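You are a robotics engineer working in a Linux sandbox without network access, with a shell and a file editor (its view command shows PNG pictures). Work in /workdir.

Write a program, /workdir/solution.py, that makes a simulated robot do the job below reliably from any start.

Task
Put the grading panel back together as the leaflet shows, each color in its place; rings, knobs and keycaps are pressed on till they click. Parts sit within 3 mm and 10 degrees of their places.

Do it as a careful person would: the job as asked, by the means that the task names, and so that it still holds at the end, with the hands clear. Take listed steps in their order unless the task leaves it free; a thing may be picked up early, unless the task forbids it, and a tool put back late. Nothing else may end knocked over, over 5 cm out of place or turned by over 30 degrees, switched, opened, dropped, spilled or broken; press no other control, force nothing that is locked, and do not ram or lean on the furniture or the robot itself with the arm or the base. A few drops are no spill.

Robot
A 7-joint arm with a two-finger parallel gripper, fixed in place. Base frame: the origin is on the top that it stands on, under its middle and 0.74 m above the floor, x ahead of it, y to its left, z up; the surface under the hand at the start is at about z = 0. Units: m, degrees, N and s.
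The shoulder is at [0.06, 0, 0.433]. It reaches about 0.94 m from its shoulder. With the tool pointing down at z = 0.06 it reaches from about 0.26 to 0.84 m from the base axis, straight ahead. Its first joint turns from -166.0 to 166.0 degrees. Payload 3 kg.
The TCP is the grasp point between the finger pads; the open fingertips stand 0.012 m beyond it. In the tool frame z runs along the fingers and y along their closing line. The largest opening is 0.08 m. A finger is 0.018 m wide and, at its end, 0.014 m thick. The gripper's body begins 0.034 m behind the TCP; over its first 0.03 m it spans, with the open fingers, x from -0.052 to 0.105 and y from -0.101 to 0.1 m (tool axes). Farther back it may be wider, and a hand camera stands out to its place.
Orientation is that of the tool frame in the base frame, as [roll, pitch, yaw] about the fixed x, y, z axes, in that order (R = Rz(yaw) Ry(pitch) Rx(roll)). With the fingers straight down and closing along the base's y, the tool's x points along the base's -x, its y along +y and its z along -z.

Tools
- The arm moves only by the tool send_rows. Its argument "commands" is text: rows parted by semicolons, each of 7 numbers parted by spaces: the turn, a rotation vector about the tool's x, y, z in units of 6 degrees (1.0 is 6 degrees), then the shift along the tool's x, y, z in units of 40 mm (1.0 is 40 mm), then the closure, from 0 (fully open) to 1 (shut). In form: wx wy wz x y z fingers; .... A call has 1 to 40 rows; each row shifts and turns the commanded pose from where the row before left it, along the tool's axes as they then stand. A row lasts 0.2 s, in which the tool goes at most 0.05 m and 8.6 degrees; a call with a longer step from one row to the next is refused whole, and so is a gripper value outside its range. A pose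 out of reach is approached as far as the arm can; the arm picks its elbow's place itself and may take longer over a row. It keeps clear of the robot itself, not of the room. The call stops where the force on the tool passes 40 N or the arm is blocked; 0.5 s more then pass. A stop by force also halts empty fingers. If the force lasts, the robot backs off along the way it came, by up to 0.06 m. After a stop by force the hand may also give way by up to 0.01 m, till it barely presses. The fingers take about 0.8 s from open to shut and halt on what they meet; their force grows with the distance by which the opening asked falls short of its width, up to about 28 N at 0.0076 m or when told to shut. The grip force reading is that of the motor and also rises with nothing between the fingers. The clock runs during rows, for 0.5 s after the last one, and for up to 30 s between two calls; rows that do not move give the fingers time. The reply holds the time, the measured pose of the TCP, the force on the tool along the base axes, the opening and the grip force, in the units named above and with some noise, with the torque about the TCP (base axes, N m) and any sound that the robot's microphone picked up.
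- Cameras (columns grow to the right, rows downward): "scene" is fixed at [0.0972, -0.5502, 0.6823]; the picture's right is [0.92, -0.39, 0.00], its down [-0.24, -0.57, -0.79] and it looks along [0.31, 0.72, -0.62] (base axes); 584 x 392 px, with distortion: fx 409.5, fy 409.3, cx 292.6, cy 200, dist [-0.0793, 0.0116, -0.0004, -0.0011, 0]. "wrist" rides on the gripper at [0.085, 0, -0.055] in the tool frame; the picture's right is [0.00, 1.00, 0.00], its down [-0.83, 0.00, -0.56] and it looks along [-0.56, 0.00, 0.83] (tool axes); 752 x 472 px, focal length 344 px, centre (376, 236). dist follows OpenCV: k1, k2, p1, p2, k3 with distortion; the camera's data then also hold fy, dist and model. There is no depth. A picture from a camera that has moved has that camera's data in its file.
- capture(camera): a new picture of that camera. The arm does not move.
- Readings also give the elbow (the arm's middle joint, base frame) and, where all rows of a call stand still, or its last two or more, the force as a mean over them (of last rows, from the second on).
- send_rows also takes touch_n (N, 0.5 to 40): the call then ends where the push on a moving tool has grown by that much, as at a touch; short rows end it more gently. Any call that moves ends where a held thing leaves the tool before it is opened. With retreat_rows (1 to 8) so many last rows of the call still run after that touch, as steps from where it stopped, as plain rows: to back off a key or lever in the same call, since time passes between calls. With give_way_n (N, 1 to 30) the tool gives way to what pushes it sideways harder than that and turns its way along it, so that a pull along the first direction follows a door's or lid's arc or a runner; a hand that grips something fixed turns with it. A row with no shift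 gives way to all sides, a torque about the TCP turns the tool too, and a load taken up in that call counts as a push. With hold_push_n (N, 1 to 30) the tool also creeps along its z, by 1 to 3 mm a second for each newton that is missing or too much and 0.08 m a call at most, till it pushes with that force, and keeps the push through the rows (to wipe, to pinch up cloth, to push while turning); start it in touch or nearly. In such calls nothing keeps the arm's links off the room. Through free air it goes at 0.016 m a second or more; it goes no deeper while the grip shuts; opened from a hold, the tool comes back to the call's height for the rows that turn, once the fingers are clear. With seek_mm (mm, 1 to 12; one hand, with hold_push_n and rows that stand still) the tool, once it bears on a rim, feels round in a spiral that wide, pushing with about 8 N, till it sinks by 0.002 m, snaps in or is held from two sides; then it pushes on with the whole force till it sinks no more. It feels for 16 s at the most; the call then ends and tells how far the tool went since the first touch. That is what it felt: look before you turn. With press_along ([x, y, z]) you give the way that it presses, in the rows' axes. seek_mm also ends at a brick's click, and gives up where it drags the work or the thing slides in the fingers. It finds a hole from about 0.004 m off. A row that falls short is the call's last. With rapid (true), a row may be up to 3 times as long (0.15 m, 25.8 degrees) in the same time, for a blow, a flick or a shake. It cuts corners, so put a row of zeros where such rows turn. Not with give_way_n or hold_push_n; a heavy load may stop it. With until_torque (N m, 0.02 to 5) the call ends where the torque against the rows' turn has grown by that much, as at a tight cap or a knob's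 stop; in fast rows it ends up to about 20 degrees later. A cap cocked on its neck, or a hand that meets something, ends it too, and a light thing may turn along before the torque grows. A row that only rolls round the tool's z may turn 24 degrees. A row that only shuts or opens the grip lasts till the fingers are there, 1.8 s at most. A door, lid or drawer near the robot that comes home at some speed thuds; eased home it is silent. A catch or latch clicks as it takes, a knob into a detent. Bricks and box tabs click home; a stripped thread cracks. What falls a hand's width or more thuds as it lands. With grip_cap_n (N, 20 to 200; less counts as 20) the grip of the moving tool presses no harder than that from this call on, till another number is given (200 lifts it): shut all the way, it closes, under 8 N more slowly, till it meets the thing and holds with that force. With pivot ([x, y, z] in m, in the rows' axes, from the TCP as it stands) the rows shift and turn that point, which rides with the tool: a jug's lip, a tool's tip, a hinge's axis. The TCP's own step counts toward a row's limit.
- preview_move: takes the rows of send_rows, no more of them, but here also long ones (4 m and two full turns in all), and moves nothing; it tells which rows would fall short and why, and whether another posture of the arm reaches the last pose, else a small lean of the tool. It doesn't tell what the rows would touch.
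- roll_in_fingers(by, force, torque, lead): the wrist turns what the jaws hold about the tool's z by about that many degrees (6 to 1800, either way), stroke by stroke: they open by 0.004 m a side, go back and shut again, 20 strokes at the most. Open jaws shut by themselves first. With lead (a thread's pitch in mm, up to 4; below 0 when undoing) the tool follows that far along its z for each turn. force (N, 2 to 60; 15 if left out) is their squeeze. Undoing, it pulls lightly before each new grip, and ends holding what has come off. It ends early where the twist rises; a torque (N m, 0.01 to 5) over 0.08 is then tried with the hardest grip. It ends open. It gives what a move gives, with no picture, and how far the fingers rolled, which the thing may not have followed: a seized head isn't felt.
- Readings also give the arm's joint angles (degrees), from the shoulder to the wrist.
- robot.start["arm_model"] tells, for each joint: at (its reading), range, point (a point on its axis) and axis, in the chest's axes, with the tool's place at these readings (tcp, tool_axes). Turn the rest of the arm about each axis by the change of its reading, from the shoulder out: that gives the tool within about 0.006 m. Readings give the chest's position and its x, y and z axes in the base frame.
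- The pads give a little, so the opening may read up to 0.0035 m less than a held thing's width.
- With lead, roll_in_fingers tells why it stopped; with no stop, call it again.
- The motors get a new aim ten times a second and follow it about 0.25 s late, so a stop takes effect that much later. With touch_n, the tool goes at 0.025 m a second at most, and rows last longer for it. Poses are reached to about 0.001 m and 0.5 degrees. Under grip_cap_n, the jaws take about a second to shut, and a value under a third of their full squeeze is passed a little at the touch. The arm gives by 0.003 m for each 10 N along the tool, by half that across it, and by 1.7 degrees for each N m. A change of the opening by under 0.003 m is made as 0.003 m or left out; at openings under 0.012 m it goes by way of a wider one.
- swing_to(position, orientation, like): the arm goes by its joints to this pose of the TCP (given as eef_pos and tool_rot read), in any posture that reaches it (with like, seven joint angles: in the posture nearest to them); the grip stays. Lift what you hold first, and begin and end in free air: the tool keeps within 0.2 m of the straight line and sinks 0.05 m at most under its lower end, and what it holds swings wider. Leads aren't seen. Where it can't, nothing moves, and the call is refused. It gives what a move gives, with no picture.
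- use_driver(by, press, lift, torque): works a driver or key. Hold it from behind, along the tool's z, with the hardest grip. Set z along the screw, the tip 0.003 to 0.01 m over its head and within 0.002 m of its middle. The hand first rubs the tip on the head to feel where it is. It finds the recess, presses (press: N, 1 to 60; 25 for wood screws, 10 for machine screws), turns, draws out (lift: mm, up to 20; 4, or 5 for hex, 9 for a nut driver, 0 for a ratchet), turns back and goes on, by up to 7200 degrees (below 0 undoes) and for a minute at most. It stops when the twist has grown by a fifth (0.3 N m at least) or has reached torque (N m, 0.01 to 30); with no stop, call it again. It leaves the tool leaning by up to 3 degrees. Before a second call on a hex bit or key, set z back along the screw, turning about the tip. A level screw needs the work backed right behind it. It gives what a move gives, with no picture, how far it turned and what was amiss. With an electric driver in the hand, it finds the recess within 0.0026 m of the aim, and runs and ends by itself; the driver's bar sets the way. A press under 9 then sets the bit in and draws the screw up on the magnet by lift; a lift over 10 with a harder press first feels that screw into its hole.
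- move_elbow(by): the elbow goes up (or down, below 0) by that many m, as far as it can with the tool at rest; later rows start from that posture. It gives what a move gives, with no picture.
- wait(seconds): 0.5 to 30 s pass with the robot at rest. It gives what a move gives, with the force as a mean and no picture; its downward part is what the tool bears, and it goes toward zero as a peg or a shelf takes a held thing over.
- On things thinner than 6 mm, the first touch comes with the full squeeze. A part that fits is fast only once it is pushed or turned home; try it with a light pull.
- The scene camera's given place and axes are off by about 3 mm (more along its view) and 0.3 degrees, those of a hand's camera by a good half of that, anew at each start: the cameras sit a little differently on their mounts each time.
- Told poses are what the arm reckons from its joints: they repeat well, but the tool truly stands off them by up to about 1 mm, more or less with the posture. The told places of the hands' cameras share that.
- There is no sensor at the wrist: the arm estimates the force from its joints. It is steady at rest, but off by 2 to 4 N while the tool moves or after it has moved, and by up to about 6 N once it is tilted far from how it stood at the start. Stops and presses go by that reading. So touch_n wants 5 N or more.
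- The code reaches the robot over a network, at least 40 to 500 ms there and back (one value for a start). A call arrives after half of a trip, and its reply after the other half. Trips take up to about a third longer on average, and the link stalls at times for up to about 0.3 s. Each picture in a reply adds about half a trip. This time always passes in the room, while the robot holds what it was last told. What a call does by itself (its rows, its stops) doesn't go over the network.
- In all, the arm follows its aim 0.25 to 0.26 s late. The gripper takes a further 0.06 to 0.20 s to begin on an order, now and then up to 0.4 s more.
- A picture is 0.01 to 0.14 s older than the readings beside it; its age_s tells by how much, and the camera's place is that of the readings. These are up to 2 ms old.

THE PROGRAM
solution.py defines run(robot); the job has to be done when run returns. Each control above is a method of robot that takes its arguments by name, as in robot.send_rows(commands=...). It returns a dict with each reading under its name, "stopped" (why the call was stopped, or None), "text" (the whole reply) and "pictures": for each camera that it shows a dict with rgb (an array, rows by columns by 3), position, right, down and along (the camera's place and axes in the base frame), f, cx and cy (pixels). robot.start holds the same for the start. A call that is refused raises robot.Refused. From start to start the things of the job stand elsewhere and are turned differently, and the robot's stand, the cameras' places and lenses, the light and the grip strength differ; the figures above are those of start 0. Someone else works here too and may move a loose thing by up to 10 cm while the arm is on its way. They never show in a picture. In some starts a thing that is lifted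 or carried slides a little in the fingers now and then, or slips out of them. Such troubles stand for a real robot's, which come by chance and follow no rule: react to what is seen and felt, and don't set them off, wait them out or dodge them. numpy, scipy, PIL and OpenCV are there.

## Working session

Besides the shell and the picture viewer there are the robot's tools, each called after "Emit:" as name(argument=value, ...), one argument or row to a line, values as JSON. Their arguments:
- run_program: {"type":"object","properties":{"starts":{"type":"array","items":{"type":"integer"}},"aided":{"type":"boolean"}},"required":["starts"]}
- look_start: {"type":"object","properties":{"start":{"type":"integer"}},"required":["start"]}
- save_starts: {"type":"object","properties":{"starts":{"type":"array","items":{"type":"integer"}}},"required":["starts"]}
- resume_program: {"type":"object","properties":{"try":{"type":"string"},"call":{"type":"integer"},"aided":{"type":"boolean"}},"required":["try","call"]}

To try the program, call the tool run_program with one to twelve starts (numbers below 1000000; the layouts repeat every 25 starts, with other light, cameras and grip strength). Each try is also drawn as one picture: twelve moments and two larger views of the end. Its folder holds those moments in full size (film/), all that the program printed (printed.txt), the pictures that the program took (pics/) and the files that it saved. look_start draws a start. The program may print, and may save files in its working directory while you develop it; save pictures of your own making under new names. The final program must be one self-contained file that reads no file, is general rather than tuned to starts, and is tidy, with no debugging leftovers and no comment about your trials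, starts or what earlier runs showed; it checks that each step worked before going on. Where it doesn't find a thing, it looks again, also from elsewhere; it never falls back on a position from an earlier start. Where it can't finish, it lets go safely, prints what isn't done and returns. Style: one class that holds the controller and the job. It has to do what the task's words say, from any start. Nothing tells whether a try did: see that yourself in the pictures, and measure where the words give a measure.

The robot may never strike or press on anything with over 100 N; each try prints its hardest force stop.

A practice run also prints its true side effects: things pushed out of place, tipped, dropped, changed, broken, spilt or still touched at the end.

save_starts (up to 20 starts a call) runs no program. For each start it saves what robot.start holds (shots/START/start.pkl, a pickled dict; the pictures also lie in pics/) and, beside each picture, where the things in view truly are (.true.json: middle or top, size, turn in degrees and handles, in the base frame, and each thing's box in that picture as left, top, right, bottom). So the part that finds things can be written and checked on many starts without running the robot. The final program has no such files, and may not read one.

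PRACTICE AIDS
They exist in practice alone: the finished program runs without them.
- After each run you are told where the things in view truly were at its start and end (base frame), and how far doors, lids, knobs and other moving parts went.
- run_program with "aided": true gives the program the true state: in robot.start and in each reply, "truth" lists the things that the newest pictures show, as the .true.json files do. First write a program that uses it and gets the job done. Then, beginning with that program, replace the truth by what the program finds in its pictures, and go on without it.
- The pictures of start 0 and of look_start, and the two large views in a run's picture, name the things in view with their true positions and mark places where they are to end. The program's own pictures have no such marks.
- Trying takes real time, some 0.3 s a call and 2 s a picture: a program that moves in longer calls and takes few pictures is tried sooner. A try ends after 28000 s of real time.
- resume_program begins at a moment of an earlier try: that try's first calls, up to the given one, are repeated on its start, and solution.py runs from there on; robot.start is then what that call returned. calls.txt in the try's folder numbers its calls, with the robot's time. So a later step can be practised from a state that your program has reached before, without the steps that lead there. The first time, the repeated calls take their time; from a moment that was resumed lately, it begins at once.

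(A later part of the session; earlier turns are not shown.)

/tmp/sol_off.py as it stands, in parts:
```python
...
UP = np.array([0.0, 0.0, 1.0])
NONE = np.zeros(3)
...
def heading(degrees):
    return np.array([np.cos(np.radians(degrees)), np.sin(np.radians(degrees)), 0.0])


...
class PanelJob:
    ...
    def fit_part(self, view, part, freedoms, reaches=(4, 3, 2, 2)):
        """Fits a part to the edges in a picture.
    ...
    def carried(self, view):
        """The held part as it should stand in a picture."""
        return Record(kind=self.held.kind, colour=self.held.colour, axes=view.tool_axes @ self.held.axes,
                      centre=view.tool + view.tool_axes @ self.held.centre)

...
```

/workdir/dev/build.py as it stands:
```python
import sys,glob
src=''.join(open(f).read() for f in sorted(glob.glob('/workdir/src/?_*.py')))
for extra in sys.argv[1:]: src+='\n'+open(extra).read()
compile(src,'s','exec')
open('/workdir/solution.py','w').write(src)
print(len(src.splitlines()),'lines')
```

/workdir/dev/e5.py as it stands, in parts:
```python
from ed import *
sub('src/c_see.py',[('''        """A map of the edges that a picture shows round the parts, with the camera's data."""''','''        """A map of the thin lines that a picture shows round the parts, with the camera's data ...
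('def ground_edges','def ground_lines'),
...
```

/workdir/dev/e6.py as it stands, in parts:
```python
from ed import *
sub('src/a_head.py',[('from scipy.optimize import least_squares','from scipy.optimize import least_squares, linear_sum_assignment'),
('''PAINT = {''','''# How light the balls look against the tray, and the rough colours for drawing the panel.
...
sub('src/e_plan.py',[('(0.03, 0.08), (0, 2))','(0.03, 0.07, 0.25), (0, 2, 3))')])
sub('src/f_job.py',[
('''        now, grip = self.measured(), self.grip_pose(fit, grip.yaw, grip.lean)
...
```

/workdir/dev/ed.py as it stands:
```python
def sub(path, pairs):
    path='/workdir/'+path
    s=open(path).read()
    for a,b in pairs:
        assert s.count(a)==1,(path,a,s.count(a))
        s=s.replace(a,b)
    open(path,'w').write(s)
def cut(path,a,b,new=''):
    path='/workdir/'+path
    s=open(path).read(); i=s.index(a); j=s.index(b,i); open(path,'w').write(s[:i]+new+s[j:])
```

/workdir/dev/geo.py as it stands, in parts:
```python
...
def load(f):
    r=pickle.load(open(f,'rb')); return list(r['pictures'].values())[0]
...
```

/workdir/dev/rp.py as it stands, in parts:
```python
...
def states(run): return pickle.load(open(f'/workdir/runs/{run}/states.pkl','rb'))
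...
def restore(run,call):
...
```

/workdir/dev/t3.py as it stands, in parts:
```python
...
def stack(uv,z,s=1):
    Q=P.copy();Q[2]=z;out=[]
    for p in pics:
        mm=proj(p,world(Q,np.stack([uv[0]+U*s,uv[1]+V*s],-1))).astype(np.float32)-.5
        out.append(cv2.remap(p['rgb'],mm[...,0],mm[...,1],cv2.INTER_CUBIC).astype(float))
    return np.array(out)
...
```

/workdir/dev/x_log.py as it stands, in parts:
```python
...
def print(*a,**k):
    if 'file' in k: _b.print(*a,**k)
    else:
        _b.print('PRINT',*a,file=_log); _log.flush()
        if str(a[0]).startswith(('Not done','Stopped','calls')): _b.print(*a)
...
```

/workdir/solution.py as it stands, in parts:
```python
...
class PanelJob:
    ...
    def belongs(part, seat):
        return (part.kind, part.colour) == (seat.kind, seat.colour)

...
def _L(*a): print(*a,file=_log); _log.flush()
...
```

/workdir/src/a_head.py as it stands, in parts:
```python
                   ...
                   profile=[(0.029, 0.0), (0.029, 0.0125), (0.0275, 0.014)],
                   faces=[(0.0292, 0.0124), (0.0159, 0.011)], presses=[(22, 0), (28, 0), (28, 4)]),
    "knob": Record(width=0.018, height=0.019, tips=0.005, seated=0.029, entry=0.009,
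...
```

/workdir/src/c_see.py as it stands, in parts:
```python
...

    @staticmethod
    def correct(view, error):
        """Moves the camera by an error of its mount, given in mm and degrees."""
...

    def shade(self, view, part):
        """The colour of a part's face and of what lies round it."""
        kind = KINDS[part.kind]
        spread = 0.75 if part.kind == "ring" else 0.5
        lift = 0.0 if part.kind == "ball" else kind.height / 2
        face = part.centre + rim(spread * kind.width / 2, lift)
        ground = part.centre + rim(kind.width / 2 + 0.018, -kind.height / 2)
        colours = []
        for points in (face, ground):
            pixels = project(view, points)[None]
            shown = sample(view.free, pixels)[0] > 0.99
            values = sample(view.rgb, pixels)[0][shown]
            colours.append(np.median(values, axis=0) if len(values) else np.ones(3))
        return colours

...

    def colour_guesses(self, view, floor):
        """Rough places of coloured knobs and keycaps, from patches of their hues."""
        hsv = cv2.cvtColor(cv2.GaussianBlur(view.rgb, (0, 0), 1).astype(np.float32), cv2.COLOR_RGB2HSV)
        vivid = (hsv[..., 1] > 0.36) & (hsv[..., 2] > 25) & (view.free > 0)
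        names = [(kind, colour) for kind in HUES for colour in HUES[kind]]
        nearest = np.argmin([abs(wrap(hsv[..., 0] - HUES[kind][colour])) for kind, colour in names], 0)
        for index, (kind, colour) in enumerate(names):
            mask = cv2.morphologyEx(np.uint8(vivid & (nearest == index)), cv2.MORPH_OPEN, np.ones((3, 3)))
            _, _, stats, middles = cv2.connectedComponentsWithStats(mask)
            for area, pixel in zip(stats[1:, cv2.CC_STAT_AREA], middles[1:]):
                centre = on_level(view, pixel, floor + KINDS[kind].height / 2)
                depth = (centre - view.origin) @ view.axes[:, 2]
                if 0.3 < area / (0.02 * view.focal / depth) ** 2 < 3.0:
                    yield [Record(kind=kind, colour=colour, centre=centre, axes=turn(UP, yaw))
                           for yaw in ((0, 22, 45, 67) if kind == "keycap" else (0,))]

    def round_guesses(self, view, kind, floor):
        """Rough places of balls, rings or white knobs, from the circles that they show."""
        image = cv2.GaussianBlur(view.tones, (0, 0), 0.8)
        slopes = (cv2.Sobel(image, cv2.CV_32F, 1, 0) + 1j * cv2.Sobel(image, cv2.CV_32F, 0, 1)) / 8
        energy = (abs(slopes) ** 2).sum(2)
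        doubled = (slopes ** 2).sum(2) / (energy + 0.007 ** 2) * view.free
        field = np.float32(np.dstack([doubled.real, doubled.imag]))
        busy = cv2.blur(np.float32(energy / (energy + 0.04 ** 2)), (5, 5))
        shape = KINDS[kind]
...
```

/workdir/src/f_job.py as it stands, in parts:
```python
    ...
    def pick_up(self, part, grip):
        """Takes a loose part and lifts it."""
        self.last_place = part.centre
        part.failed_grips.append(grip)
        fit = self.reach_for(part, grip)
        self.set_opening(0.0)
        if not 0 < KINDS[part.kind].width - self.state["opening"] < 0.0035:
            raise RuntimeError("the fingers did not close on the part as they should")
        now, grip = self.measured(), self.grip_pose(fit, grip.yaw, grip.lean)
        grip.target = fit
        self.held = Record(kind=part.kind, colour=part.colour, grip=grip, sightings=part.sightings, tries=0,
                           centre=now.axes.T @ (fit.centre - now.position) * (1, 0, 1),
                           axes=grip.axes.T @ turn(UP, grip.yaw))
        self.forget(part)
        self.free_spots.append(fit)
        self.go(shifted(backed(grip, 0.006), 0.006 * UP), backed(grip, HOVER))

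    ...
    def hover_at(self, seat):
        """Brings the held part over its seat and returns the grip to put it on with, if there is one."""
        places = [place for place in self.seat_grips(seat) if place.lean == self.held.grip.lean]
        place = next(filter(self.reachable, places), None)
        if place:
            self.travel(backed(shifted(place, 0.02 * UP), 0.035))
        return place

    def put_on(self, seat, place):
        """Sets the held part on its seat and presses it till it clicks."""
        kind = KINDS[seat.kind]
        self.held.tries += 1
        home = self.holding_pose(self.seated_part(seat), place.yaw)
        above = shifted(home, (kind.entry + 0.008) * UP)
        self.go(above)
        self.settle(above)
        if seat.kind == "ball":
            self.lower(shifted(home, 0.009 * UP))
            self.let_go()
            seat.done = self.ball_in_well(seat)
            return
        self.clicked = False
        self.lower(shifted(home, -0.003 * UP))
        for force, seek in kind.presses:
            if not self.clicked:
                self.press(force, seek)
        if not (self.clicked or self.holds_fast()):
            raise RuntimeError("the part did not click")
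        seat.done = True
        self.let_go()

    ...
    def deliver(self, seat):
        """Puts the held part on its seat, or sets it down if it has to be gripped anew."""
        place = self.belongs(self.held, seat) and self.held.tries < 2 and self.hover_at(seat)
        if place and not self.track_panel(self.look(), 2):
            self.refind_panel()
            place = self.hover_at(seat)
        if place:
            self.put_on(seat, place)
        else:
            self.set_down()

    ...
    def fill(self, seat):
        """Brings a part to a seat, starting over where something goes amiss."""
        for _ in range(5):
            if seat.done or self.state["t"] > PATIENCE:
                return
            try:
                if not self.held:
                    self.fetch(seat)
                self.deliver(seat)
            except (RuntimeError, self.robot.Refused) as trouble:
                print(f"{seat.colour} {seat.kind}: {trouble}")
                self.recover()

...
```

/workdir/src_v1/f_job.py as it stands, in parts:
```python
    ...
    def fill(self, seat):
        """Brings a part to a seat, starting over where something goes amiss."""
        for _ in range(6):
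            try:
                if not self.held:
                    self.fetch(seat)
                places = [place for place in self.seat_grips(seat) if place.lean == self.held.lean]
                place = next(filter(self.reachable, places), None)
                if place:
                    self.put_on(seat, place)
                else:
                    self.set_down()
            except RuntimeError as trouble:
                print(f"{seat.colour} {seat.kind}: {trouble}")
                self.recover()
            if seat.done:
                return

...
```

View /workdir/dev/a.jpg

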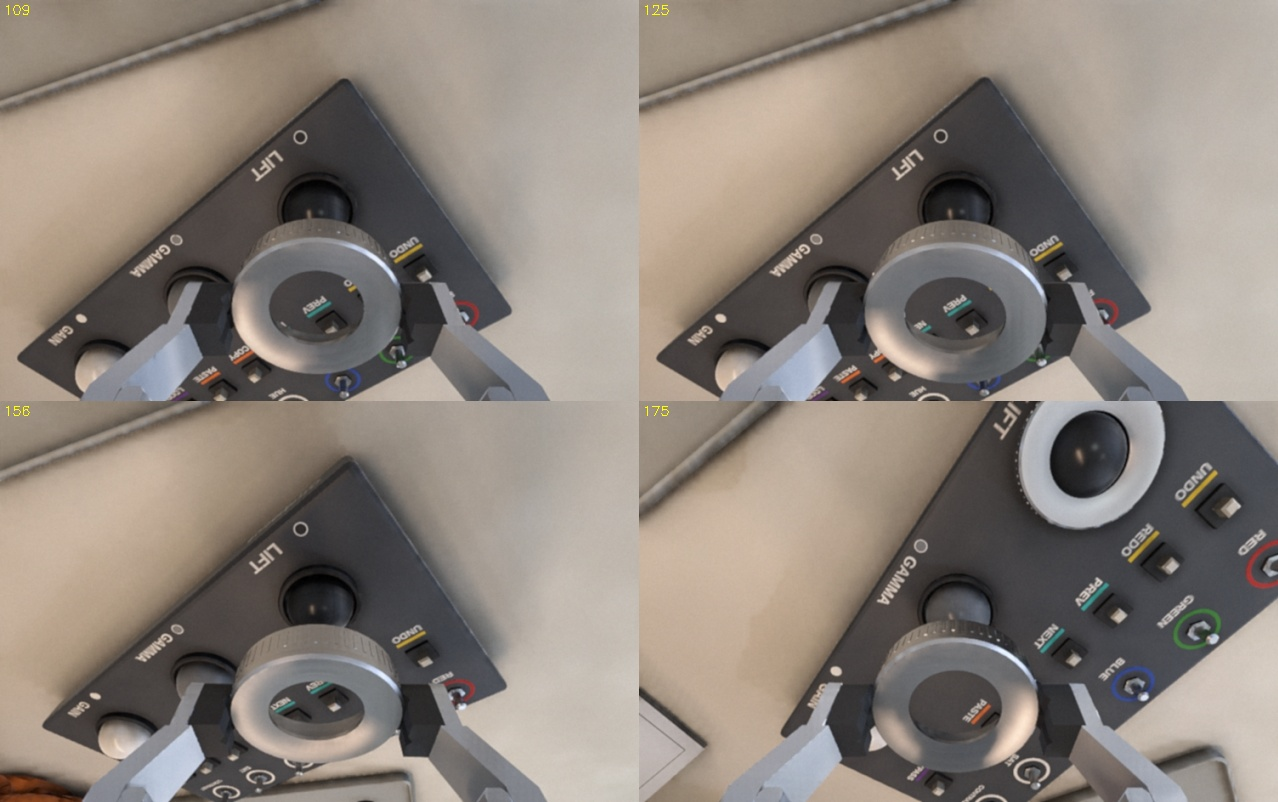

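```bash
cd /workdir/dev; cat > t31.py <<'E'
from rp import *
import re,collections
out=[]
for d in sorted(sum([glob.glob('/workdir/runs/%s_*'%r) for r in sys.argv[1:]],[])):
    run=os.path.basename(d)
    for s in states(run):
        if not s['held'] or s['state']['eef_pos'][2]>.15 or s['held']['kind']=='ball': continue
        J,v,s=restore(run,s['call'])
        c=J.carried(v); T=s['truth'] or []
        if isinstance(T,dict): T=T.get('things',[])
        T=[t for t in T if np.linalg.norm(np.array(t['centre'])-c.centre)<.015 and c.kind in t['name']]
        if not T: continue
        x,y,z=v.tool_axes.T
        fr=[(0.001*x,NONE,2),(0.001*z,NONE,2),(0.001*y,NONE,.3),(NONE,y,2)]
        f=J.fit_part(v,c,fr,(12,8,5,3,2,2))
        t=np.array(T[0]['centre'])
        yaw=J.aim.yaw; B=np.stack([heading(yaw),heading(yaw+90),UP])
        out.append((run,s['call'],c.kind,c.colour,B@(t-c.centre)*1e3,B@(f.centre-c.centre)*1e3,f.quality,J.aim.lean))
pickle.dump(out,open('/tmp/ih.pkl','wb'))
E
time python3 t31.py 016 018; cat > t32.py <<'E'
import pickle,numpy as np
O=pickle.load(open('/tmp/ih.pkl','rb'))
for name,sel in (('ring',lambda o:o[2]=='ring'),('wknob',lambda o:o[2]=='knob' and o[3]=='white'),('cknob',lambda o:o[2]=='knob' and o[3]!='white'),('key',lambda o:o[2]=='keycap')):
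    R=[o for o in O if sel(o)]; A=np.array([o[4] for o in R]); F=np.array([o[5] for o in R]); Q=np.array([o[6] for o in R])
    print(name,len(R),'q',np.percentile(Q,[0,10,50]).round(2),'\n truth',A.mean(0).round(2),A.std(0).round(2),'fit',F.mean(0).round(2),F.std(0).round(2),'resid',(A-F).mean(0).round(2),(A-F).std(0).round(2))
    for o in R:
        if np.linalg.norm(o[5])>3 or np.linalg.norm(o[4])>4: print('    ',o[0],o[1],o[4].round(1),o[5].round(1),'q %.2f lean %.0f'%(o[6],o[7]))
E
python3 t32.py
```

```text
ring 72 q [0.37 0.7  0.79] 
 truth [-0.6  -0.04 -0.38] [1.49 0.51 1.4 ] fit [-0.8   0.18 -0.29] [0.89 0.6  0.67] resid [ 0.2  -0.22 -0.09] [1.36 0.7  1.33]
     016_start111 154 [6.1 0.1 2.1] [0.9 0.2 2. ] q 0.64 lean 0
     018_start139 134 [-1.8 -1.1  0.7] [-3.  -0.8  1.2] q 0.80 lean 20
     018_start142 125 [0.8 0.6 5.6] [-1.8  0.1 -1.2] q 0.38 lean 12
     018_start142 140 [ 1.2 -0.   6.5] [-1.3  0.1 -0.1] q 0.37 lean 12
     018_start147 93 [-2.1  0.5 -1.6] [-2.5  1.1 -1.4] q 0.82 lean -0
wknob 80 q [0.4  0.48 0.65] 
 truth [0.36 0.1  0.73] [1.17 0.45 0.82] fit [0.21 0.06 0.03] [1.06 0.12 0.7 ] resid [0.14 0.05 0.7 ] [1.53 0.45 0.82]
     016_start114 229 [ 2.   0.6 -0.1] [ 3.   0.3 -0.9] q 0.73 lean 28
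     018_start123 230 [ 0.6  0.2 -0.5] [ 3.1  0.2 -1.2] q 0.86 lean 44
cknob 69 q [0.33 0.38 0.64] 
 truth [0.64 0.15 0.77] [1.12 0.52 0.71] fit [-0.12  0.06 -0.29] [0.51 0.23 0.46] resid [0.76 0.08 1.05] [1.14 0.56 0.6 ]
key 92 q [0.53 0.65 0.71] 
 truth [ 0.21 -0.01  0.61] [1.15 0.44 0.93] fit [0.35 0.02 0.18] [0.98 0.07 0.91] resid [-0.14 -0.03  0.43] [1.   0.45 1.12]
     018_start123 309 [1.1 0.8 1. ] [3.4 0.  0.4] q 0.68 lean 12
     018_start132 303 [-0.5  0.3 -0.1] [ 2.5 -0.   5.6] q 0.53 lean 28
real	0m22.404s
user	0m19.104s
sys	0m1.133s
```

```bash
cd /workdir; cp -r src src_v4; cd dev; python3 - <<'E'
from ed import *
sub('src/a_head.py',[("presses=[(22, 0), (28, 0), (28, 4)]","presses=[(22, 0), (28, 4), (28, 0)]")])
sub('src/f_job.py',[("sightings=part.sightings, tries=0,","sightings=part.sightings, tried=False,"),
("        self.held.tries += 1\n","        self.held.tried = True\n"),
("self.belongs(self.held, seat) and self.held.tries < 2 and self.hover_at(seat)","self.belongs(self.held, seat) and not self.held.tried and self.hover_at(seat)"),
("        for _ in range(5):\n            if seat.done or","        for _ in range(6):\n            if seat.done or")])
E
cd ..; python3 dev/build.py; awk 'length>120' solution.py; python3 - <<'E'
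import ast,re
s=open('/workdir/solution.py').read(); t=ast.parse(s)
names=[n.name for n in ast.walk(t) if isinstance(n,ast.FunctionDef)]+[x.id for n in t.body if isinstance(n,ast.Assign) for x in n.targets]
print([n for n in names if len(re.findall(r'\b%s\b'%n,s))<2])
attrs={n.attr for n in ast.walk(t) if isinstance(n,ast.Attribute) and isinstance(n.ctx,ast.Store)}|{k.arg for n in ast.walk(t) if isinstance(n,ast.Call) and getattr(n.func,'id','')=='Record' for k in n.keywords}
loads={n.attr for n in ast.walk(t) if isinstance(n,ast.Attribute) and isinstance(n.ctx,ast.Load)}
print(attrs-loads)
for f in ast.walk(t):
    if isinstance(f,ast.FunctionDef):
        st={n.id for n in ast.walk(f) if isinstance(n,ast.Name) and isinstance(n.ctx,ast.Store)}|{a.arg for a in f.args.args}
        ld={n.id for n in ast.walk(f) if isinstance(n,ast.Name) and isinstance(n.ctx,ast.Load)}
        if st-ld-{'_'}: print(f.name,st-ld-{'_'})
E
```

```text
1321 lines
['__init__']
{None}
shade {'self'}
colour_guesses {'self'}
round_guesses {'self'}
```

```bash
cd /workdir/dev; python3 - <<'E'
from ed import *
sub('src/c_see.py',[("    def shade(self, view, part):","    @staticmethod\n    def shade(view, part):"),
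("    def colour_guesses(self, view, floor):","    @staticmethod\n    def colour_guesses(view, floor):"),
("    def round_guesses(self, view, kind, floor):","    @staticmethod\n    def round_guesses(view, kind, floor):")])
E
cd ..; python3 dev/build.py; grep -c "_L(" solution.py
```

```text
1324 lines
0
```

Emit:
run_program(
  starts=[200,202,204,206,208,210,212,214,216,218,220,222],
  aided=false,
)

```text
start 200: the program ran to its end; ended at 681 s after 422 calls; force stops 0; side effects: none; picture: runs/019_start200/film.png
truly, at the start (base frame, m): grading panel middle [0.342, 0.256, 0.019], turned 98.0 degrees; black trackball middle [0.295, 0.49, 0.022], turned 90.0 degrees; grey trackball middle [0.38, 0.49, 0.022], turned 90.0 degrees; white trackball middle [0.21, 0.49, 0.022], turned 90.0 degrees; trackball ring middle [0.217, 0.632, 0.011], turned -107.0 degrees; trackball ring middle [0.295, 0.59, 0.011], turned 90.0 degrees; trackball ring middle [0.38, 0.59, 0.011], turned 90.0 degrees; red knob middle [0.284, 0.019, 0.014], turned 90.0 degrees; green knob middle [0.283, -0.121, 0.014], turned 90.0 degrees; blue knob middle [0.334, -0.051, 0.014], turned 90.0 degrees; white knob middle [0.184, -0.05, 0.014], turned 90.0 degrees; white knob middle [0.234, -0.051, 0.014], turned 90.0 degrees; white knob middle [0.384, 0.019, 0.014], turned 90.0 degrees; yellow keycap middle [0.183, -0.12, 0.012], turned -99.0 degrees; yellow keycap middle [0.334, 0.019, 0.012], turned -90.0 degrees; teal keycap middle [0.234, 0.019, 0.012], turned -81.0 degrees
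truly, at the end (base frame, m): grading panel middle [0.341, 0.256, 0.019], turned 98.0 degrees; black trackball middle [0.399, 0.172, 0.029], turned 60.0 degrees; grey trackball middle [0.386, 0.262, 0.029], turned 74.0 degrees; white trackball middle [0.373, 0.354, 0.029], turned 59.0 degrees; trackball ring middle [0.386, 0.263, 0.033], turned -151.0 degrees; trackball ring middle [0.399, 0.172, 0.033], turned 90.0 degrees; trackball ring middle [0.373, 0.354, 0.033], turned 68.0 degrees; red knob middle [0.289, 0.133, 0.038], turned 119.0 degrees; green knob middle [0.283, 0.178, 0.038], turned 161.0 degrees; blue knob middle [0.276, 0.224, 0.038], turned 167.0 degrees; white knob middle [0.257, 0.36, 0.038], turned -136.0 degrees; white knob middle [0.263, 0.315, 0.038], turned 165.0 degrees; white knob middle [0.27, 0.269, 0.038], turned 149.0 degrees; yellow keycap middle [0.331, 0.171, 0.037], turned -172.0 degrees; yellow keycap middle [0.336, 0.139, 0.037], turned 8.0 degrees; teal keycap middle [0.322, 0.237, 0.037], turned 8.0 degrees

start 202: the program ran to its end; ended at 621 s after 424 calls; force stops 0; side effects: none; picture: runs/019_start202/film.png
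truly, at the start (base frame, m): grading panel middle [0.227, 0.36, 0.019], turned -160.0 degrees; black trackball middle [0.306, 0.576, 0.022], turned 91.0 degrees; grey trackball middle [0.391, 0.577, 0.022], turned 91.0 degrees; white trackball middle [0.221, 0.575, 0.022], turned 91.0 degrees; trackball ring middle [0.081, 0.599, 0.007], turned -3.0 degrees; trackball ring middle [0.305, 0.676, 0.011], turned 91.0 degrees; trackball ring middle [0.39, 0.677, 0.011], turned 91.0 degrees; red knob middle [0.283, 0.123, 0.014], turned 91.0 degrees; green knob middle [0.286, -0.017, 0.014], turned 91.0 degrees; blue knob middle [0.335, 0.054, 0.014], turned 91.0 degrees; white knob middle [0.185, 0.051, 0.014], turned 91.0 degrees; white knob middle [0.235, 0.052, 0.014], turned 91.0 degrees; white knob middle [0.383, 0.124, 0.014], turned 91.0 degrees; yellow keycap middle [0.333, 0.124, 0.012], turned -89.0 degrees; teal keycap middle [0.233, 0.122, 0.012], turned -80.0 degrees; teal keycap middle [0.385, 0.054, 0.012], turned -98.0 degrees
truly, at the end (base frame, m): grading panel middle [0.226, 0.358, 0.019], turned -161.0 degrees; black trackball middle [0.299, 0.431, 0.029], turned 87.0 degrees; grey trackball middle [0.212, 0.401, 0.029], turned 105.0 degrees; white trackball middle [0.124, 0.372, 0.029], turned 91.0 degrees; trackball ring middle [0.125, 0.371, 0.033], turned -19.0 degrees; trackball ring middle [0.212, 0.401, 0.033], turned 120.0 degrees; trackball ring middle [0.299, 0.431, 0.033], turned 90.0 degrees; red knob middle [0.357, 0.33, 0.038], turned 107.0 degrees; green knob middle [0.314, 0.315, 0.038], turned 136.0 degrees; blue knob middle [0.27, 0.301, 0.038], turned 135.0 degrees; white knob middle [0.227, 0.286, 0.038], turned 76.0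 degrees; white knob middle [0.183, 0.271, 0.038], turned 136.0 degrees; white knob middle [0.14, 0.256, 0.038], turned 151.0 degrees; yellow keycap middle [0.343, 0.375, 0.037], turned -161.0 degrees; yellow keycap middle [0.311, 0.364, 0.037], turned -71.0 degrees; teal keycap middle [0.28, 0.354, 0.037], turned -71.0 degrees

start 204: the program ran to its end; ended at 573 s after 387 calls; force stops 0; side effects: none; picture: runs/019_start204/film.png
truly, at the start (base frame, m): grading panel middle [0.443, -0.303, 0.019], turned -73.0 degrees; black trackball middle [0.69, -0.295, 0.022], turned 0.0 degrees; grey trackball middle [0.69, -0.38, 0.022], turned 0.0 degrees; white trackball middle [0.69, -0.21, 0.022], turned 0.0 degrees; trackball ring middle [0.784, -0.081, 0.007], turned 107.0 degrees; trackball ring middle [0.79, -0.295, 0.011], turned 0.0 degrees; trackball ring middle [0.79, -0.38, 0.011], turned 0.0 degrees; red knob middle [0.234, -0.286, 0.014], turned 3.0 degrees; green knob middle [0.094, -0.293, 0.014], turned 3.0 degrees; blue knob middle [0.166, -0.339, 0.014], turned 3.0 degrees; white knob middle [0.159, -0.189, 0.014], turned 3.0 degrees; white knob middle [0.161, -0.239, 0.014], turned 3.0 degrees; white knob middle [0.239, -0.386, 0.014], turned 3.0 degrees; yellow keycap middle [0.089, -0.193, 0.012], turned 174.0 degrees; yellow keycap middle [0.236, -0.336, 0.012], turned -177.0 degrees; teal keycap middle [0.231, -0.236, 0.012], turned -168.0 degrees
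truly, at the end (base frame, m): grading panel middle [0.443, -0.302, 0.019], turned -73.0 degrees; black trackball middle [0.372, -0.228, 0.029], turned 0.0 degrees; grey trackball middle [0.399, -0.315, 0.029], turned -15.0 degrees; white trackball middle [0.425, -0.404, 0.029], turned -30.0 degrees; trackball ring middle [0.372, -0.228, 0.033], turned 76.0 degrees; trackball ring middle [0.399, -0.316, 0.033], turned -150.0 degrees; trackball ring middle [0.425, -0.404, 0.033], turned -165.0 degrees; red knob middle [0.474, -0.172, 0.038], turned 33.0 degrees; green knob middle [0.487, -0.216, 0.038], turned 63.0 degrees; blue knob middle [0.501, -0.26, 0.038], turned 48.0 degrees; white knob middle [0.541, -0.392, 0.038], turned -13.0 degrees; white knob middle [0.528, -0.348, 0.038], turned 17.0 degrees; white knob middle [0.514, -0.304, 0.038], turned 33.0 degrees; yellow keycap middle [0.438, -0.217, 0.037], turned 17.0 degrees; yellow keycap middle [0.429, -0.186, 0.037], turned -163.0 degrees; teal keycap middle [0.458, -0.28, 0.037], turned -163.0 degrees

start 206: the program ran to its end; ended at 686 s after 393 calls; force stops 0; side effects: none; picture: runs/019_start206/film.png
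truly, at the start (base frame, m): grading panel middle [0.244, 0.371, 0.019], turned 176.0 degrees; black trackball middle [0.283, 0.607, 0.022], turned 73.0 degrees; grey trackball middle [0.365, 0.583, 0.022], turned 73.0 degrees; white trackball middle [0.202, 0.632, 0.022], turned 73.0 degrees; trackball ring middle [0.082, 0.682, 0.007], turned -24.0 degrees; trackball ring middle [0.312, 0.703, 0.011], turned 73.0 degrees; trackball ring middle [0.394, 0.678, 0.011], turned 73.0 degrees; red knob middle [0.285, 0.168, 0.014], turned 91.0 degrees; green knob middle [0.289, 0.028, 0.014], turned 91.0 degrees; blue knob middle [0.337, 0.1, 0.014], turned 91.0 degrees; white knob middle [0.187, 0.096, 0.014], turned 91.0 degrees; white knob middle [0.237, 0.097, 0.014], turned 91.0 degrees; white knob middle [0.385, 0.171, 0.014], turned 91.0 degrees; yellow keycap middle [0.189, 0.026, 0.012], turned -98.0 degrees; yellow keycap middle [0.335, 0.17, 0.012], turned -89.0 degrees; teal keycap middle [0.235, 0.167, 0.012], turned -80.0 degrees
truly, at the end (base frame, m): grading panel middle [0.244, 0.371, 0.019], turned 176.0 degrees; black trackball middle [0.339, 0.41, 0.029], turned 56.0 degrees; grey trackball middle [0.247, 0.417, 0.029], turned 73.0 degrees; white trackball middle [0.155, 0.423, 0.029], turned 73.0 degrees; trackball ring middle [0.155, 0.423, 0.033], turned -37.0 degrees; trackball ring middle [0.247, 0.417, 0.033], turned 105.0 degrees; trackball ring middle [0.339, 0.411, 0.033], turned 104.0 degrees; red knob middle [0.354, 0.295, 0.038], turned 107.0 degrees; green knob middle [0.308, 0.298, 0.038], turned 137.0 degrees; blue knob middle [0.262, 0.302, 0.038], turned 135.0 degrees; white knob middle [0.216, 0.305, 0.038], turned 121.0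 degrees; white knob middle [0.17, 0.308, 0.038], turned 106.0 degrees; white knob middle [0.125, 0.311, 0.038], turned 107.0 degrees; yellow keycap middle [0.358, 0.342, 0.037], turned 176.0 degrees; yellow keycap middle [0.325, 0.344, 0.037], turned -94.0 degrees; teal keycap middle [0.292, 0.347, 0.037], turned 87.0 degrees

start 208: the program ran to its end; ended at 667 s after 418 calls; force stops 0; side effects: none; picture: runs/019_start208/film.png
truly, at the start (base frame, m): grading panel middle [0.227, 0.386, 0.019], turned 171.0 degrees; black trackball middle [0.293, 0.597, 0.022], turned 92.0 degrees; grey trackball middle [0.378, 0.6, 0.022], turned 92.0 degrees; white trackball middle [0.208, 0.595, 0.022], turned 92.0 degrees; trackball ring middle [0.187, 0.702, 0.011], turned 92.0 degrees; trackball ring middle [0.29, 0.697, 0.011], turned 92.0 degrees; trackball ring middle [0.375, 0.7, 0.011], turned 92.0 degrees; red knob middle [0.284, 0.135, 0.014], turned 93.0 degrees; green knob middle [0.291, -0.005, 0.014], turned 93.0 degrees; blue knob middle [0.337, 0.067, 0.014], turned 93.0 degrees; white knob middle [0.188, 0.06, 0.014], turned 93.0 degrees; white knob middle [0.238, 0.062, 0.014], turned 93.0 degrees; white knob middle [0.384, 0.14, 0.014], turned 93.0 degrees; yellow keycap middle [0.191, -0.01, 0.012], turned -96.0 degrees; yellow keycap middle [0.334, 0.137, 0.012], turned -87.0 degrees; teal keycap middle [0.234, 0.132, 0.012], turned -78.0 degrees
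truly, at the end (base frame, m): grading panel middle [0.227, 0.385, 0.019], turned 172.0 degrees; black trackball middle [0.325, 0.417, 0.029], turned 78.0 degrees; grey trackball middle [0.234, 0.43, 0.029], turned 107.0 degrees; white trackball middle [0.143, 0.443, 0.029], turned 91.0 degrees; trackball ring middle [0.143, 0.443, 0.033], turned 152.0 degrees; trackball ring middle [0.234, 0.43, 0.033], turned 92.0 degrees; trackball ring middle [0.325, 0.417, 0.033], turned -26.0 degrees; red knob middle [0.331, 0.301, 0.038], turned 94.0 degrees; green knob middle [0.286, 0.307, 0.038], turned 139.0 degrees; blue knob middle [0.24, 0.314, 0.038], turned 138.0 degrees; white knob middle [0.195, 0.321, 0.038], turned 63.0 degrees; white knob middle [0.149, 0.327, 0.038], turned 123.0 degrees; white knob middle [0.104, 0.334, 0.038], turned 138.0 degrees; yellow keycap middle [0.338, 0.347, 0.037], turned 172.0 degrees; yellow keycap middle [0.306, 0.352, 0.037], turned -99.0 degrees; teal keycap middle [0.273, 0.357, 0.037], turned 82.0 degrees

start 210: the program ran to its end; ended at 610 s after 379 calls; force stops 0; side effects: none; picture: runs/019_start210/film.png
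truly, at the start (base frame, m): grading panel middle [0.401, -0.276, 0.019], turned 179.0 degrees; black trackball middle [0.639, -0.294, 0.022], turned -2.0 degrees; grey trackball middle [0.636, -0.378, 0.022], turned -2.0 degrees; white trackball middle [0.642, -0.209, 0.022], turned -2.0 degrees; trackball ring middle [0.665, -0.048, 0.007], turned -6.0 degrees; trackball ring middle [0.739, -0.297, 0.011], turned -2.0 degrees; trackball ring middle [0.736, -0.382, 0.011], turned -2.0 degrees; red knob middle [0.175, -0.295, 0.014], turned 0.0 degrees; green knob middle [0.035, -0.295, 0.014], turned 0.0 degrees; blue knob middle [0.105, -0.345, 0.014], turned 0.0 degrees; white knob middle [0.105, -0.195, 0.014], turned 0.0 degrees; white knob middle [0.105, -0.245, 0.014], turned 0.0 degrees; white knob middle [0.175, -0.395, 0.014], turned 0.0 degrees; yellow keycap middle [0.035, -0.195, 0.012], turned 171.0 degrees; yellow keycap middle [0.175, -0.345, 0.012], turned 180.0 degrees; teal keycap middle [0.175, -0.245, 0.012], turned -171.0 degrees
truly, at the end (base frame, m): grading panel middle [0.4, -0.276, 0.019], turned 179.0 degrees; black trackball middle [0.493, -0.231, 0.029], turned -2.0 degrees; grey trackball middle [0.401, -0.23, 0.029], turned 4.0 degrees; white trackball middle [0.309, -0.229, 0.029], turned -33.0 degrees; trackball ring middle [0.309, -0.229, 0.033], turned -60.0 degrees; trackball ring middle [0.401, -0.23, 0.033], turned 14.0 degrees; trackball ring middle [0.493, -0.231, 0.033], turned -125.0 degrees; red knob middle [0.514, -0.345, 0.038], turned 44.0 degrees; green knob middle [0.468, -0.345, 0.038], turned 45.0 degrees; blue knob middle [0.422, -0.344, 0.038], turned 45.0 degrees; white knob middle [0.376, -0.344,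 0.038], turned 0.0 degrees; white knob middle [0.33, -0.343, 0.038], turned 29.0 degrees; white knob middle [0.284, -0.342, 0.038], turned 15.0 degrees; yellow keycap middle [0.515, -0.298, 0.037], turned -91.0 degrees; yellow keycap middle [0.482, -0.298, 0.037], turned 179.0 degrees; teal keycap middle [0.449, -0.298, 0.037], turned -91.0 degrees

start 212: the program ran to its end; ended at 582 s after 407 calls; force stops 0; side effects: none; picture: runs/019_start212/film.png
truly, at the start (base frame, m): grading panel middle [0.356, -0.011, 0.019], turned 149.0 degrees; black trackball middle [0.551, 0.121, 0.022], turned 45.0 degrees; grey trackball middle [0.611, 0.062, 0.022], turned 45.0 degrees; white trackball middle [0.49, 0.181, 0.022], turned 45.0 degrees; trackball ring middle [0.469, 0.325, 0.007], turned 48.0 degrees; trackball ring middle [0.621, 0.193, 0.011], turned 45.0 degrees; trackball ring middle [0.682, 0.133, 0.011], turned 45.0 degrees; red knob middle [0.242, -0.183, 0.014], turned 41.0 degrees; green knob middle [0.137, -0.275, 0.014], turned 41.0 degrees; blue knob middle [0.222, -0.267, 0.014], turned 41.0 degrees; white knob middle [0.123, -0.154, 0.014], turned 41.0 degrees; white knob middle [0.156, -0.192, 0.014], turned 41.0 degrees; white knob middle [0.308, -0.258, 0.014], turned 41.0 degrees; yellow keycap middle [0.071, -0.2, 0.012], turned -148.0 degrees; yellow keycap middle [0.275, -0.221, 0.012], turned -139.0 degrees; teal keycap middle [0.209, -0.145, 0.012], turned -130.0 degrees
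truly, at the end (base frame, m): grading panel middle [0.355, -0.011, 0.019], turned 148.0 degrees; black trackball middle [0.458, -0.02, 0.029], turned 31.0 degrees; grey trackball middle [0.38, 0.028, 0.029], turned 45.0 degrees; white trackball middle [0.302, 0.076, 0.029], turned 30.0 degrees; trackball ring middle [0.301, 0.076, 0.033], turned 18.0 degrees; trackball ring middle [0.379, 0.028, 0.033], turned 45.0 degrees; trackball ring middle [0.458, -0.02, 0.033], turned 30.0 degrees; red knob middle [0.417, -0.129, 0.038], turned 86.0 degrees; green knob middle [0.378, -0.105, 0.038], turned 101.0 degrees; blue knob middle [0.339, -0.081, 0.038], turned 87.0 degrees; white knob middle [0.3, -0.057, 0.038], turned 102.0 degrees; white knob middle [0.261, -0.033, 0.038], turned 55.0 degrees; white knob middle [0.222, -0.009, 0.038], turned 115.0 degrees; yellow keycap middle [0.443, -0.09, 0.037], turned -122.0 degrees; yellow keycap middle [0.414, -0.072, 0.037], turned -122.0 degrees; teal keycap middle [0.386, -0.055, 0.037], turned -122.0 degrees

start 214: the program ran to its end; ended at 672 s after 404 calls; force stops 0; side effects: none; picture: runs/019_start214/film.png
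truly, at the start (base frame, m): grading panel middle [0.294, 0.406, 0.019], turned 159.0 degrees; black trackball middle [0.295, 0.64, 0.022], turned 90.0 degrees; grey trackball middle [0.38, 0.64, 0.022], turned 90.0 degrees; white trackball middle [0.21, 0.64, 0.022], turned 90.0 degrees; trackball ring middle [0.097, 0.694, 0.007], turned -20.0 degrees; trackball ring middle [0.295, 0.74, 0.011], turned 90.0 degrees; trackball ring middle [0.38, 0.74, 0.011], turned 90.0 degrees; red knob middle [0.292, 0.194, 0.014], turned 88.0 degrees; green knob middle [0.286, 0.054, 0.014], turned 88.0 degrees; blue knob middle [0.339, 0.122, 0.014], turned 88.0 degrees; white knob middle [0.189, 0.128, 0.014], turned 88.0 degrees; white knob middle [0.239, 0.126, 0.014], turned 88.0 degrees; white knob middle [0.392, 0.19, 0.014], turned 88.0 degrees; yellow keycap middle [0.186, 0.058, 0.012], turned -101.0 degrees; yellow keycap middle [0.342, 0.192, 0.012], turned -92.0 degrees; teal keycap middle [0.242, 0.196, 0.012], turned -83.0 degrees
truly, at the end (base frame, m): grading panel middle [0.293, 0.404, 0.019], turned 159.0 degrees; black trackball middle [0.396, 0.415, 0.029], turned 55.0 degrees; grey trackball middle [0.31, 0.448, 0.029], turned 88.0 degrees; white trackball middle [0.224, 0.48, 0.029], turned 92.0 degrees; trackball ring middle [0.224, 0.48, 0.033], turned -32.0 degrees; trackball ring middle [0.31, 0.447, 0.033], turned -30.0 degrees; trackball ring middle [0.396, 0.414, 0.033], turned -74.0 degrees; red knob middle [0.377, 0.3, 0.038], turned 73.0 degrees; green knob middle [0.334, 0.316, 0.038], turned 103.0 degrees; blue knob middle [0.291, 0.333, 0.038], turned 118.0 degrees; white knob middle [0.248, 0.349, 0.038], turned 58.0 degrees;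 white knob middle [0.162, 0.382, 0.038], turned 148.0 degrees; white knob middle [0.205, 0.365, 0.038], turned 134.0 degrees; yellow keycap middle [0.394, 0.343, 0.037], turned 159.0 degrees; yellow keycap middle [0.363, 0.355, 0.037], turned -111.0 degrees; teal keycap middle [0.332, 0.367, 0.037], turned 68.0 degrees

start 216: the program ran to its end; ended at 556 s after 376 calls; force stops 0; side effects: none; picture: runs/019_start216/film.png
truly, at the start (base frame, m): grading panel middle [0.468, 0.16, 0.019], turned -35.0 degrees; black trackball middle [0.681, 0.283, 0.022], turned 42.0 degrees; grey trackball middle [0.738, 0.22, 0.022], turned 42.0 degrees; white trackball middle [0.624, 0.346, 0.022], turned 42.0 degrees; trackball ring middle [0.698, 0.413, 0.011], turned 42.0 degrees; trackball ring middle [0.755, 0.35, 0.011], turned 42.0 degrees; trackball ring middle [0.812, 0.287, 0.011], turned 42.0 degrees; red knob middle [0.395, -0.034, 0.014], turned 43.0 degrees; green knob middle [0.292, -0.129, 0.014], turned 43.0 degrees; blue knob middle [0.377, -0.118, 0.014], turned 43.0 degrees; white knob middle [0.309, -0.045, 0.014], turned 43.0 degrees; white knob middle [0.463, -0.107, 0.014], turned 43.0 degrees; yellow keycap middle [0.224, -0.055, 0.012], turned -146.0 degrees; yellow keycap middle [0.429, -0.071, 0.012], turned -137.0 degrees; teal keycap middle [0.361, 0.003, 0.012], turned -128.0 degrees; teal keycap middle [0.411, -0.155, 0.012], turned -146.0 degrees
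truly, at the end (base frame, m): grading panel middle [0.467, 0.16, 0.019], turned -35.0 degrees; black trackball middle [0.365, 0.175, 0.029], turned 43.0 degrees; grey trackball middle [0.44, 0.123, 0.029], turned 42.0 degrees; white trackball middle [0.516, 0.07, 0.029], turned 26.0 degrees; trackball ring middle [0.365, 0.175, 0.033], turned 74.0 degrees; trackball ring middle [0.44, 0.123, 0.033], turned -91.0 degrees; trackball ring middle [0.516, 0.07, 0.033], turned -109.0 degrees; red knob middle [0.411, 0.282, 0.038], turned 88.0 degrees; green knob middle [0.449, 0.256, 0.038], turned 88.0 degrees; blue knob middle [0.487, 0.229, 0.038], turned 74.0 degrees; white knob middle [0.6, 0.151, 0.038], turned 58.0 degrees; white knob middle [0.562, 0.177, 0.038], turned 74.0 degrees; white knob middle [0.525, 0.203, 0.038], turned 74.0 degrees; yellow keycap middle [0.411, 0.225, 0.037], turned -35.0 degrees; yellow keycap middle [0.384, 0.244, 0.037], turned -125.0 degrees; teal keycap middle [0.465, 0.187, 0.037], turned -124.0 degrees

start 218: the program ran to its end; ended at 584 s after 403 calls; force stops 0; side effects: none; picture: runs/019_start218/film.png
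truly, at the start (base frame, m): grading panel middle [0.363, -0.003, 0.019], turned -128.0 degrees; black trackball middle [0.555, 0.138, 0.022], turned 45.0 degrees; grey trackball middle [0.615, 0.078, 0.022], turned 45.0 degrees; white trackball middle [0.495, 0.198, 0.022], turned 45.0 degrees; trackball ring middle [0.626, 0.208, 0.011], turned 45.0 degrees; trackball ring middle [0.686, 0.148, 0.011], turned 45.0 degrees; red knob middle [0.227, -0.185, 0.014], turned 44.0 degrees; green knob middle [0.126, -0.282, 0.014], turned 44.0 degrees; blue knob middle [0.211, -0.27, 0.014], turned 44.0 degrees; white knob middle [0.107, -0.161, 0.014], turned 44.0 degrees; white knob middle [0.142, -0.197, 0.014], turned 44.0 degrees; white knob middle [0.296, -0.258, 0.014], turned 44.0 degrees; yellow keycap middle [0.057, -0.21, 0.012], turned -145.0 degrees; yellow keycap middle [0.261, -0.221, 0.012], turned -136.0 degrees; teal keycap middle [0.192, -0.149, 0.012], turned -127.0 degrees; teal keycap middle [0.245, -0.306, 0.012], turned -145.0 degrees
truly, at the end (base frame, m): grading panel middle [0.362, -0.002, 0.019], turned -128.0 degrees; black trackball middle [0.383, 0.098, 0.029], turned 45.0 degrees; white trackball middle [0.27, -0.046, 0.029], turned -6.0 degrees; trackball ring middle [0.269, -0.046, 0.033], turned 61.0 degrees; trackball ring middle [0.383, 0.099, 0.033], turned 60.0 degrees; red knob middle [0.487, 0.047, 0.038], turned 103.0 degrees; green knob middle [0.458, 0.011, 0.038], turned 133.0 degrees; blue knob middle [0.43, -0.026, 0.038], turned 104.0 degrees; white knob middle [0.402, -0.062, 0.038], turned 133.0 degrees; white knob middle [0.373, -0.098, 0.038], turned 74.0 degrees; white knob middle [0.345, -0.134, 0.038],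 turned 58.0 degrees; yellow keycap middle [0.45, 0.076, 0.037], turned -38.0 degrees; yellow keycap middle [0.43, 0.05, 0.037], turned -38.0 degrees; teal keycap middle [0.409, 0.024, 0.037], turned -38.0 degrees; teal keycap middle [0.389, -0.002, 0.037], turned -38.0 degrees; orange keycap middle [0.369, -0.028, 0.037], turned -38.0 degrees

start 220: the program ran to its end; ended at 639 s after 419 calls; force stops 0; side effects: none; picture: runs/019_start220/film.png
truly, at the start (base frame, m): grading panel middle [0.218, 0.321, 0.019], turned -165.0 degrees; black trackball middle [0.308, 0.536, 0.022], turned 90.0 degrees; grey trackball middle [0.393, 0.535, 0.022], turned 90.0 degrees; white trackball middle [0.223, 0.536, 0.022], turned 90.0 degrees; trackball ring middle [0.019, 0.614, 0.007], turned -51.0 degrees; trackball ring middle [0.309, 0.636, 0.011], turned 90.0 degrees; trackball ring middle [0.394, 0.635, 0.011], turned 90.0 degrees; red knob middle [0.288, 0.124, 0.014], turned 90.0 degrees; green knob middle [0.289, -0.016, 0.014], turned 90.0 degrees; blue knob middle [0.338, 0.054, 0.014], turned 90.0 degrees; white knob middle [0.188, 0.053, 0.014], turned 90.0 degrees; white knob middle [0.238, 0.053, 0.014], turned 90.0 degrees; white knob middle [0.388, 0.124, 0.014], turned 90.0 degrees; yellow keycap middle [0.189, -0.017, 0.012], turned -99.0 degrees; yellow keycap middle [0.338, 0.124, 0.012], turned -90.0 degrees; teal keycap middle [0.238, 0.123, 0.012], turned -81.0 degrees
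truly, at the end (base frame, m): grading panel middle [0.218, 0.321, 0.019], turned -165.0 degrees; black trackball middle [0.295, 0.389, 0.029], turned 90.0 degrees; grey trackball middle [0.206, 0.365, 0.029], turned 105.0 degrees; white trackball middle [0.117, 0.342, 0.029], turned 89.0 degrees; trackball ring middle [0.117, 0.342, 0.033], turned -61.0 degrees; trackball ring middle [0.206, 0.366, 0.033], turned 120.0 degrees; trackball ring middle [0.295, 0.389, 0.033], turned 89.0 degrees; red knob middle [0.346, 0.285, 0.038], turned 106.0 degrees; green knob middle [0.302, 0.273, 0.038], turned 136.0 degrees; blue knob middle [0.257, 0.261, 0.038], turned 126.0 degrees; white knob middle [0.213, 0.25, 0.038], turned 16.0 degrees; white knob middle [0.168, 0.238, 0.038], turned 81.0 degrees; white knob middle [0.124, 0.226, 0.038], turned 165.0 degrees; yellow keycap middle [0.335, 0.33, 0.037], turned 15.0 degrees; yellow keycap middle [0.303, 0.322, 0.037], turned -75.0 degrees; teal keycap middle [0.271, 0.314, 0.037], turned -75.0 degrees
blue knob: the part is no longer where it was seen

start 222: the program ran to its end; ended at 624 s after 402 calls; force stops 0; side effects: none; picture: runs/019_start222/film.png
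truly, at the start (base frame, m): grading panel middle [0.279, 0.401, 0.019], turned -88.0 degrees; black trackball middle [0.295, 0.64, 0.022], turned 90.0 degrees; grey trackball middle [0.38, 0.64, 0.022], turned 90.0 degrees; white trackball middle [0.21, 0.64, 0.022], turned 90.0 degrees; trackball ring middle [0.09, 0.678, 0.007], turned 24.0 degrees; trackball ring middle [0.295, 0.74, 0.011], turned 90.0 degrees; trackball ring middle [0.38, 0.74, 0.011], turned 90.0 degrees; red knob middle [0.29, 0.179, 0.014], turned 86.0 degrees; green knob middle [0.282, 0.039, 0.014], turned 86.0 degrees; blue knob middle [0.336, 0.106, 0.014], turned 86.0 degrees; white knob middle [0.186, 0.115, 0.014], turned 86.0 degrees; white knob middle [0.236, 0.112, 0.014], turned 86.0 degrees; white knob middle [0.39, 0.172, 0.014], turned 86.0 degrees; yellow keycap middle [0.182, 0.045, 0.012], turned -103.0 degrees; yellow keycap middle [0.34, 0.176, 0.012], turned -94.0 degrees; teal keycap middle [0.24, 0.182, 0.012], turned -85.0 degrees
truly, at the end (base frame, m): grading panel middle [0.278, 0.4, 0.019], turned -88.0 degrees; black trackball middle [0.228, 0.49, 0.029], turned 93.0 degrees; grey trackball middle [0.232, 0.398, 0.029], turned 83.0 degrees; white trackball middle [0.235, 0.306, 0.029], turned 74.0 degrees; trackball ring middle [0.235, 0.306, 0.033], turned -19.0 degrees; trackball ring middle [0.232, 0.398, 0.033], turned -62.0 degrees; trackball ring middle [0.228, 0.49, 0.033], turned -46.0 degrees; red knob middle [0.342, 0.517, 0.038], turned 101.0 degrees; green knob middle [0.343, 0.471, 0.038], turned 130.0 degrees; blue knob middle [0.345, 0.425, 0.038], turned 119.0 degrees; white knob middle [0.346, 0.379, 0.038], turned 130.0 degrees; white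 knob middle [0.348, 0.333, 0.038], turned 131.0 degrees; white knob middle [0.35, 0.287, 0.038], turned 104.0 degrees; yellow keycap middle [0.295, 0.516, 0.037], turned -87.0 degrees; yellow keycap middle [0.296, 0.483, 0.037], turned 2.0 degrees; teal keycap middle [0.297, 0.45, 0.037], turned -178.0 degrees
```

```bash
cd /workdir; ls runs/019_start218 runs/019_start218/film; python3 -c "
import cv2,glob
for f in sorted(glob.glob('runs/019_start218/film/*'))+['runs/019_start218/film.png']:
    im=cv2.imread(f); print(f,None if im is None else im.shape)
"; head -3 runs/019_start218/calls.txt | cut -c1-300; tail -8 runs/019_start218/calls.txt | cut -c1-300; cat runs/019_*/printed.txt
```

```text
runs/019_start218:
calls.txt
film
film.png
pics
printed.txt
solution.py

runs/019_start218/film:
00_0s.png
01_27s.png
02_61s.png
03_83s.png
04_108s.png
05_140s.png
06_191s.png
07_241s.png
08_303s.png
09_374s.png
10_489s.png
11_584s.png
runs/019_start218/film/00_0s.png (400, 640, 3)
runs/019_start218/film/01_27s.png (400, 640, 3)
runs/019_start218/film/02_61s.png (400, 640, 3)
runs/019_start218/film/03_83s.png (400, 640, 3)
runs/019_start218/film/04_108s.png (400, 640, 3)
runs/019_start218/film/05_140s.png (400, 640, 3)
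runs/019_start218/film/06_191s.png (400, 640, 3)
runs/019_start218/film/07_241s.png (400, 640, 3)
runs/019_start218/film/08_303s.png (400, 640, 3)
runs/019_start218/film/09_374s.png (400, 640, 3)
runs/019_start218/film/10_489s.png (400, 640, 3)
runs/019_start218/film/11_584s.png (400, 640, 3)
runs/019_start218/film.png (1000, 1280, 3)
1 4.0 s swing_to
2 5.5 s send_rows
3 5.6 s capture
396 567.2 s send_rows
397 569.3 s send_rows
398 573.7 s send_rows
399 575.1 s send_rows
400 576.3 s send_rows
401 578.4 s send_rows
402 582.2 s swing_to
403 583.9 s swing_to
blue knob: the part is no longer where it was seen
```

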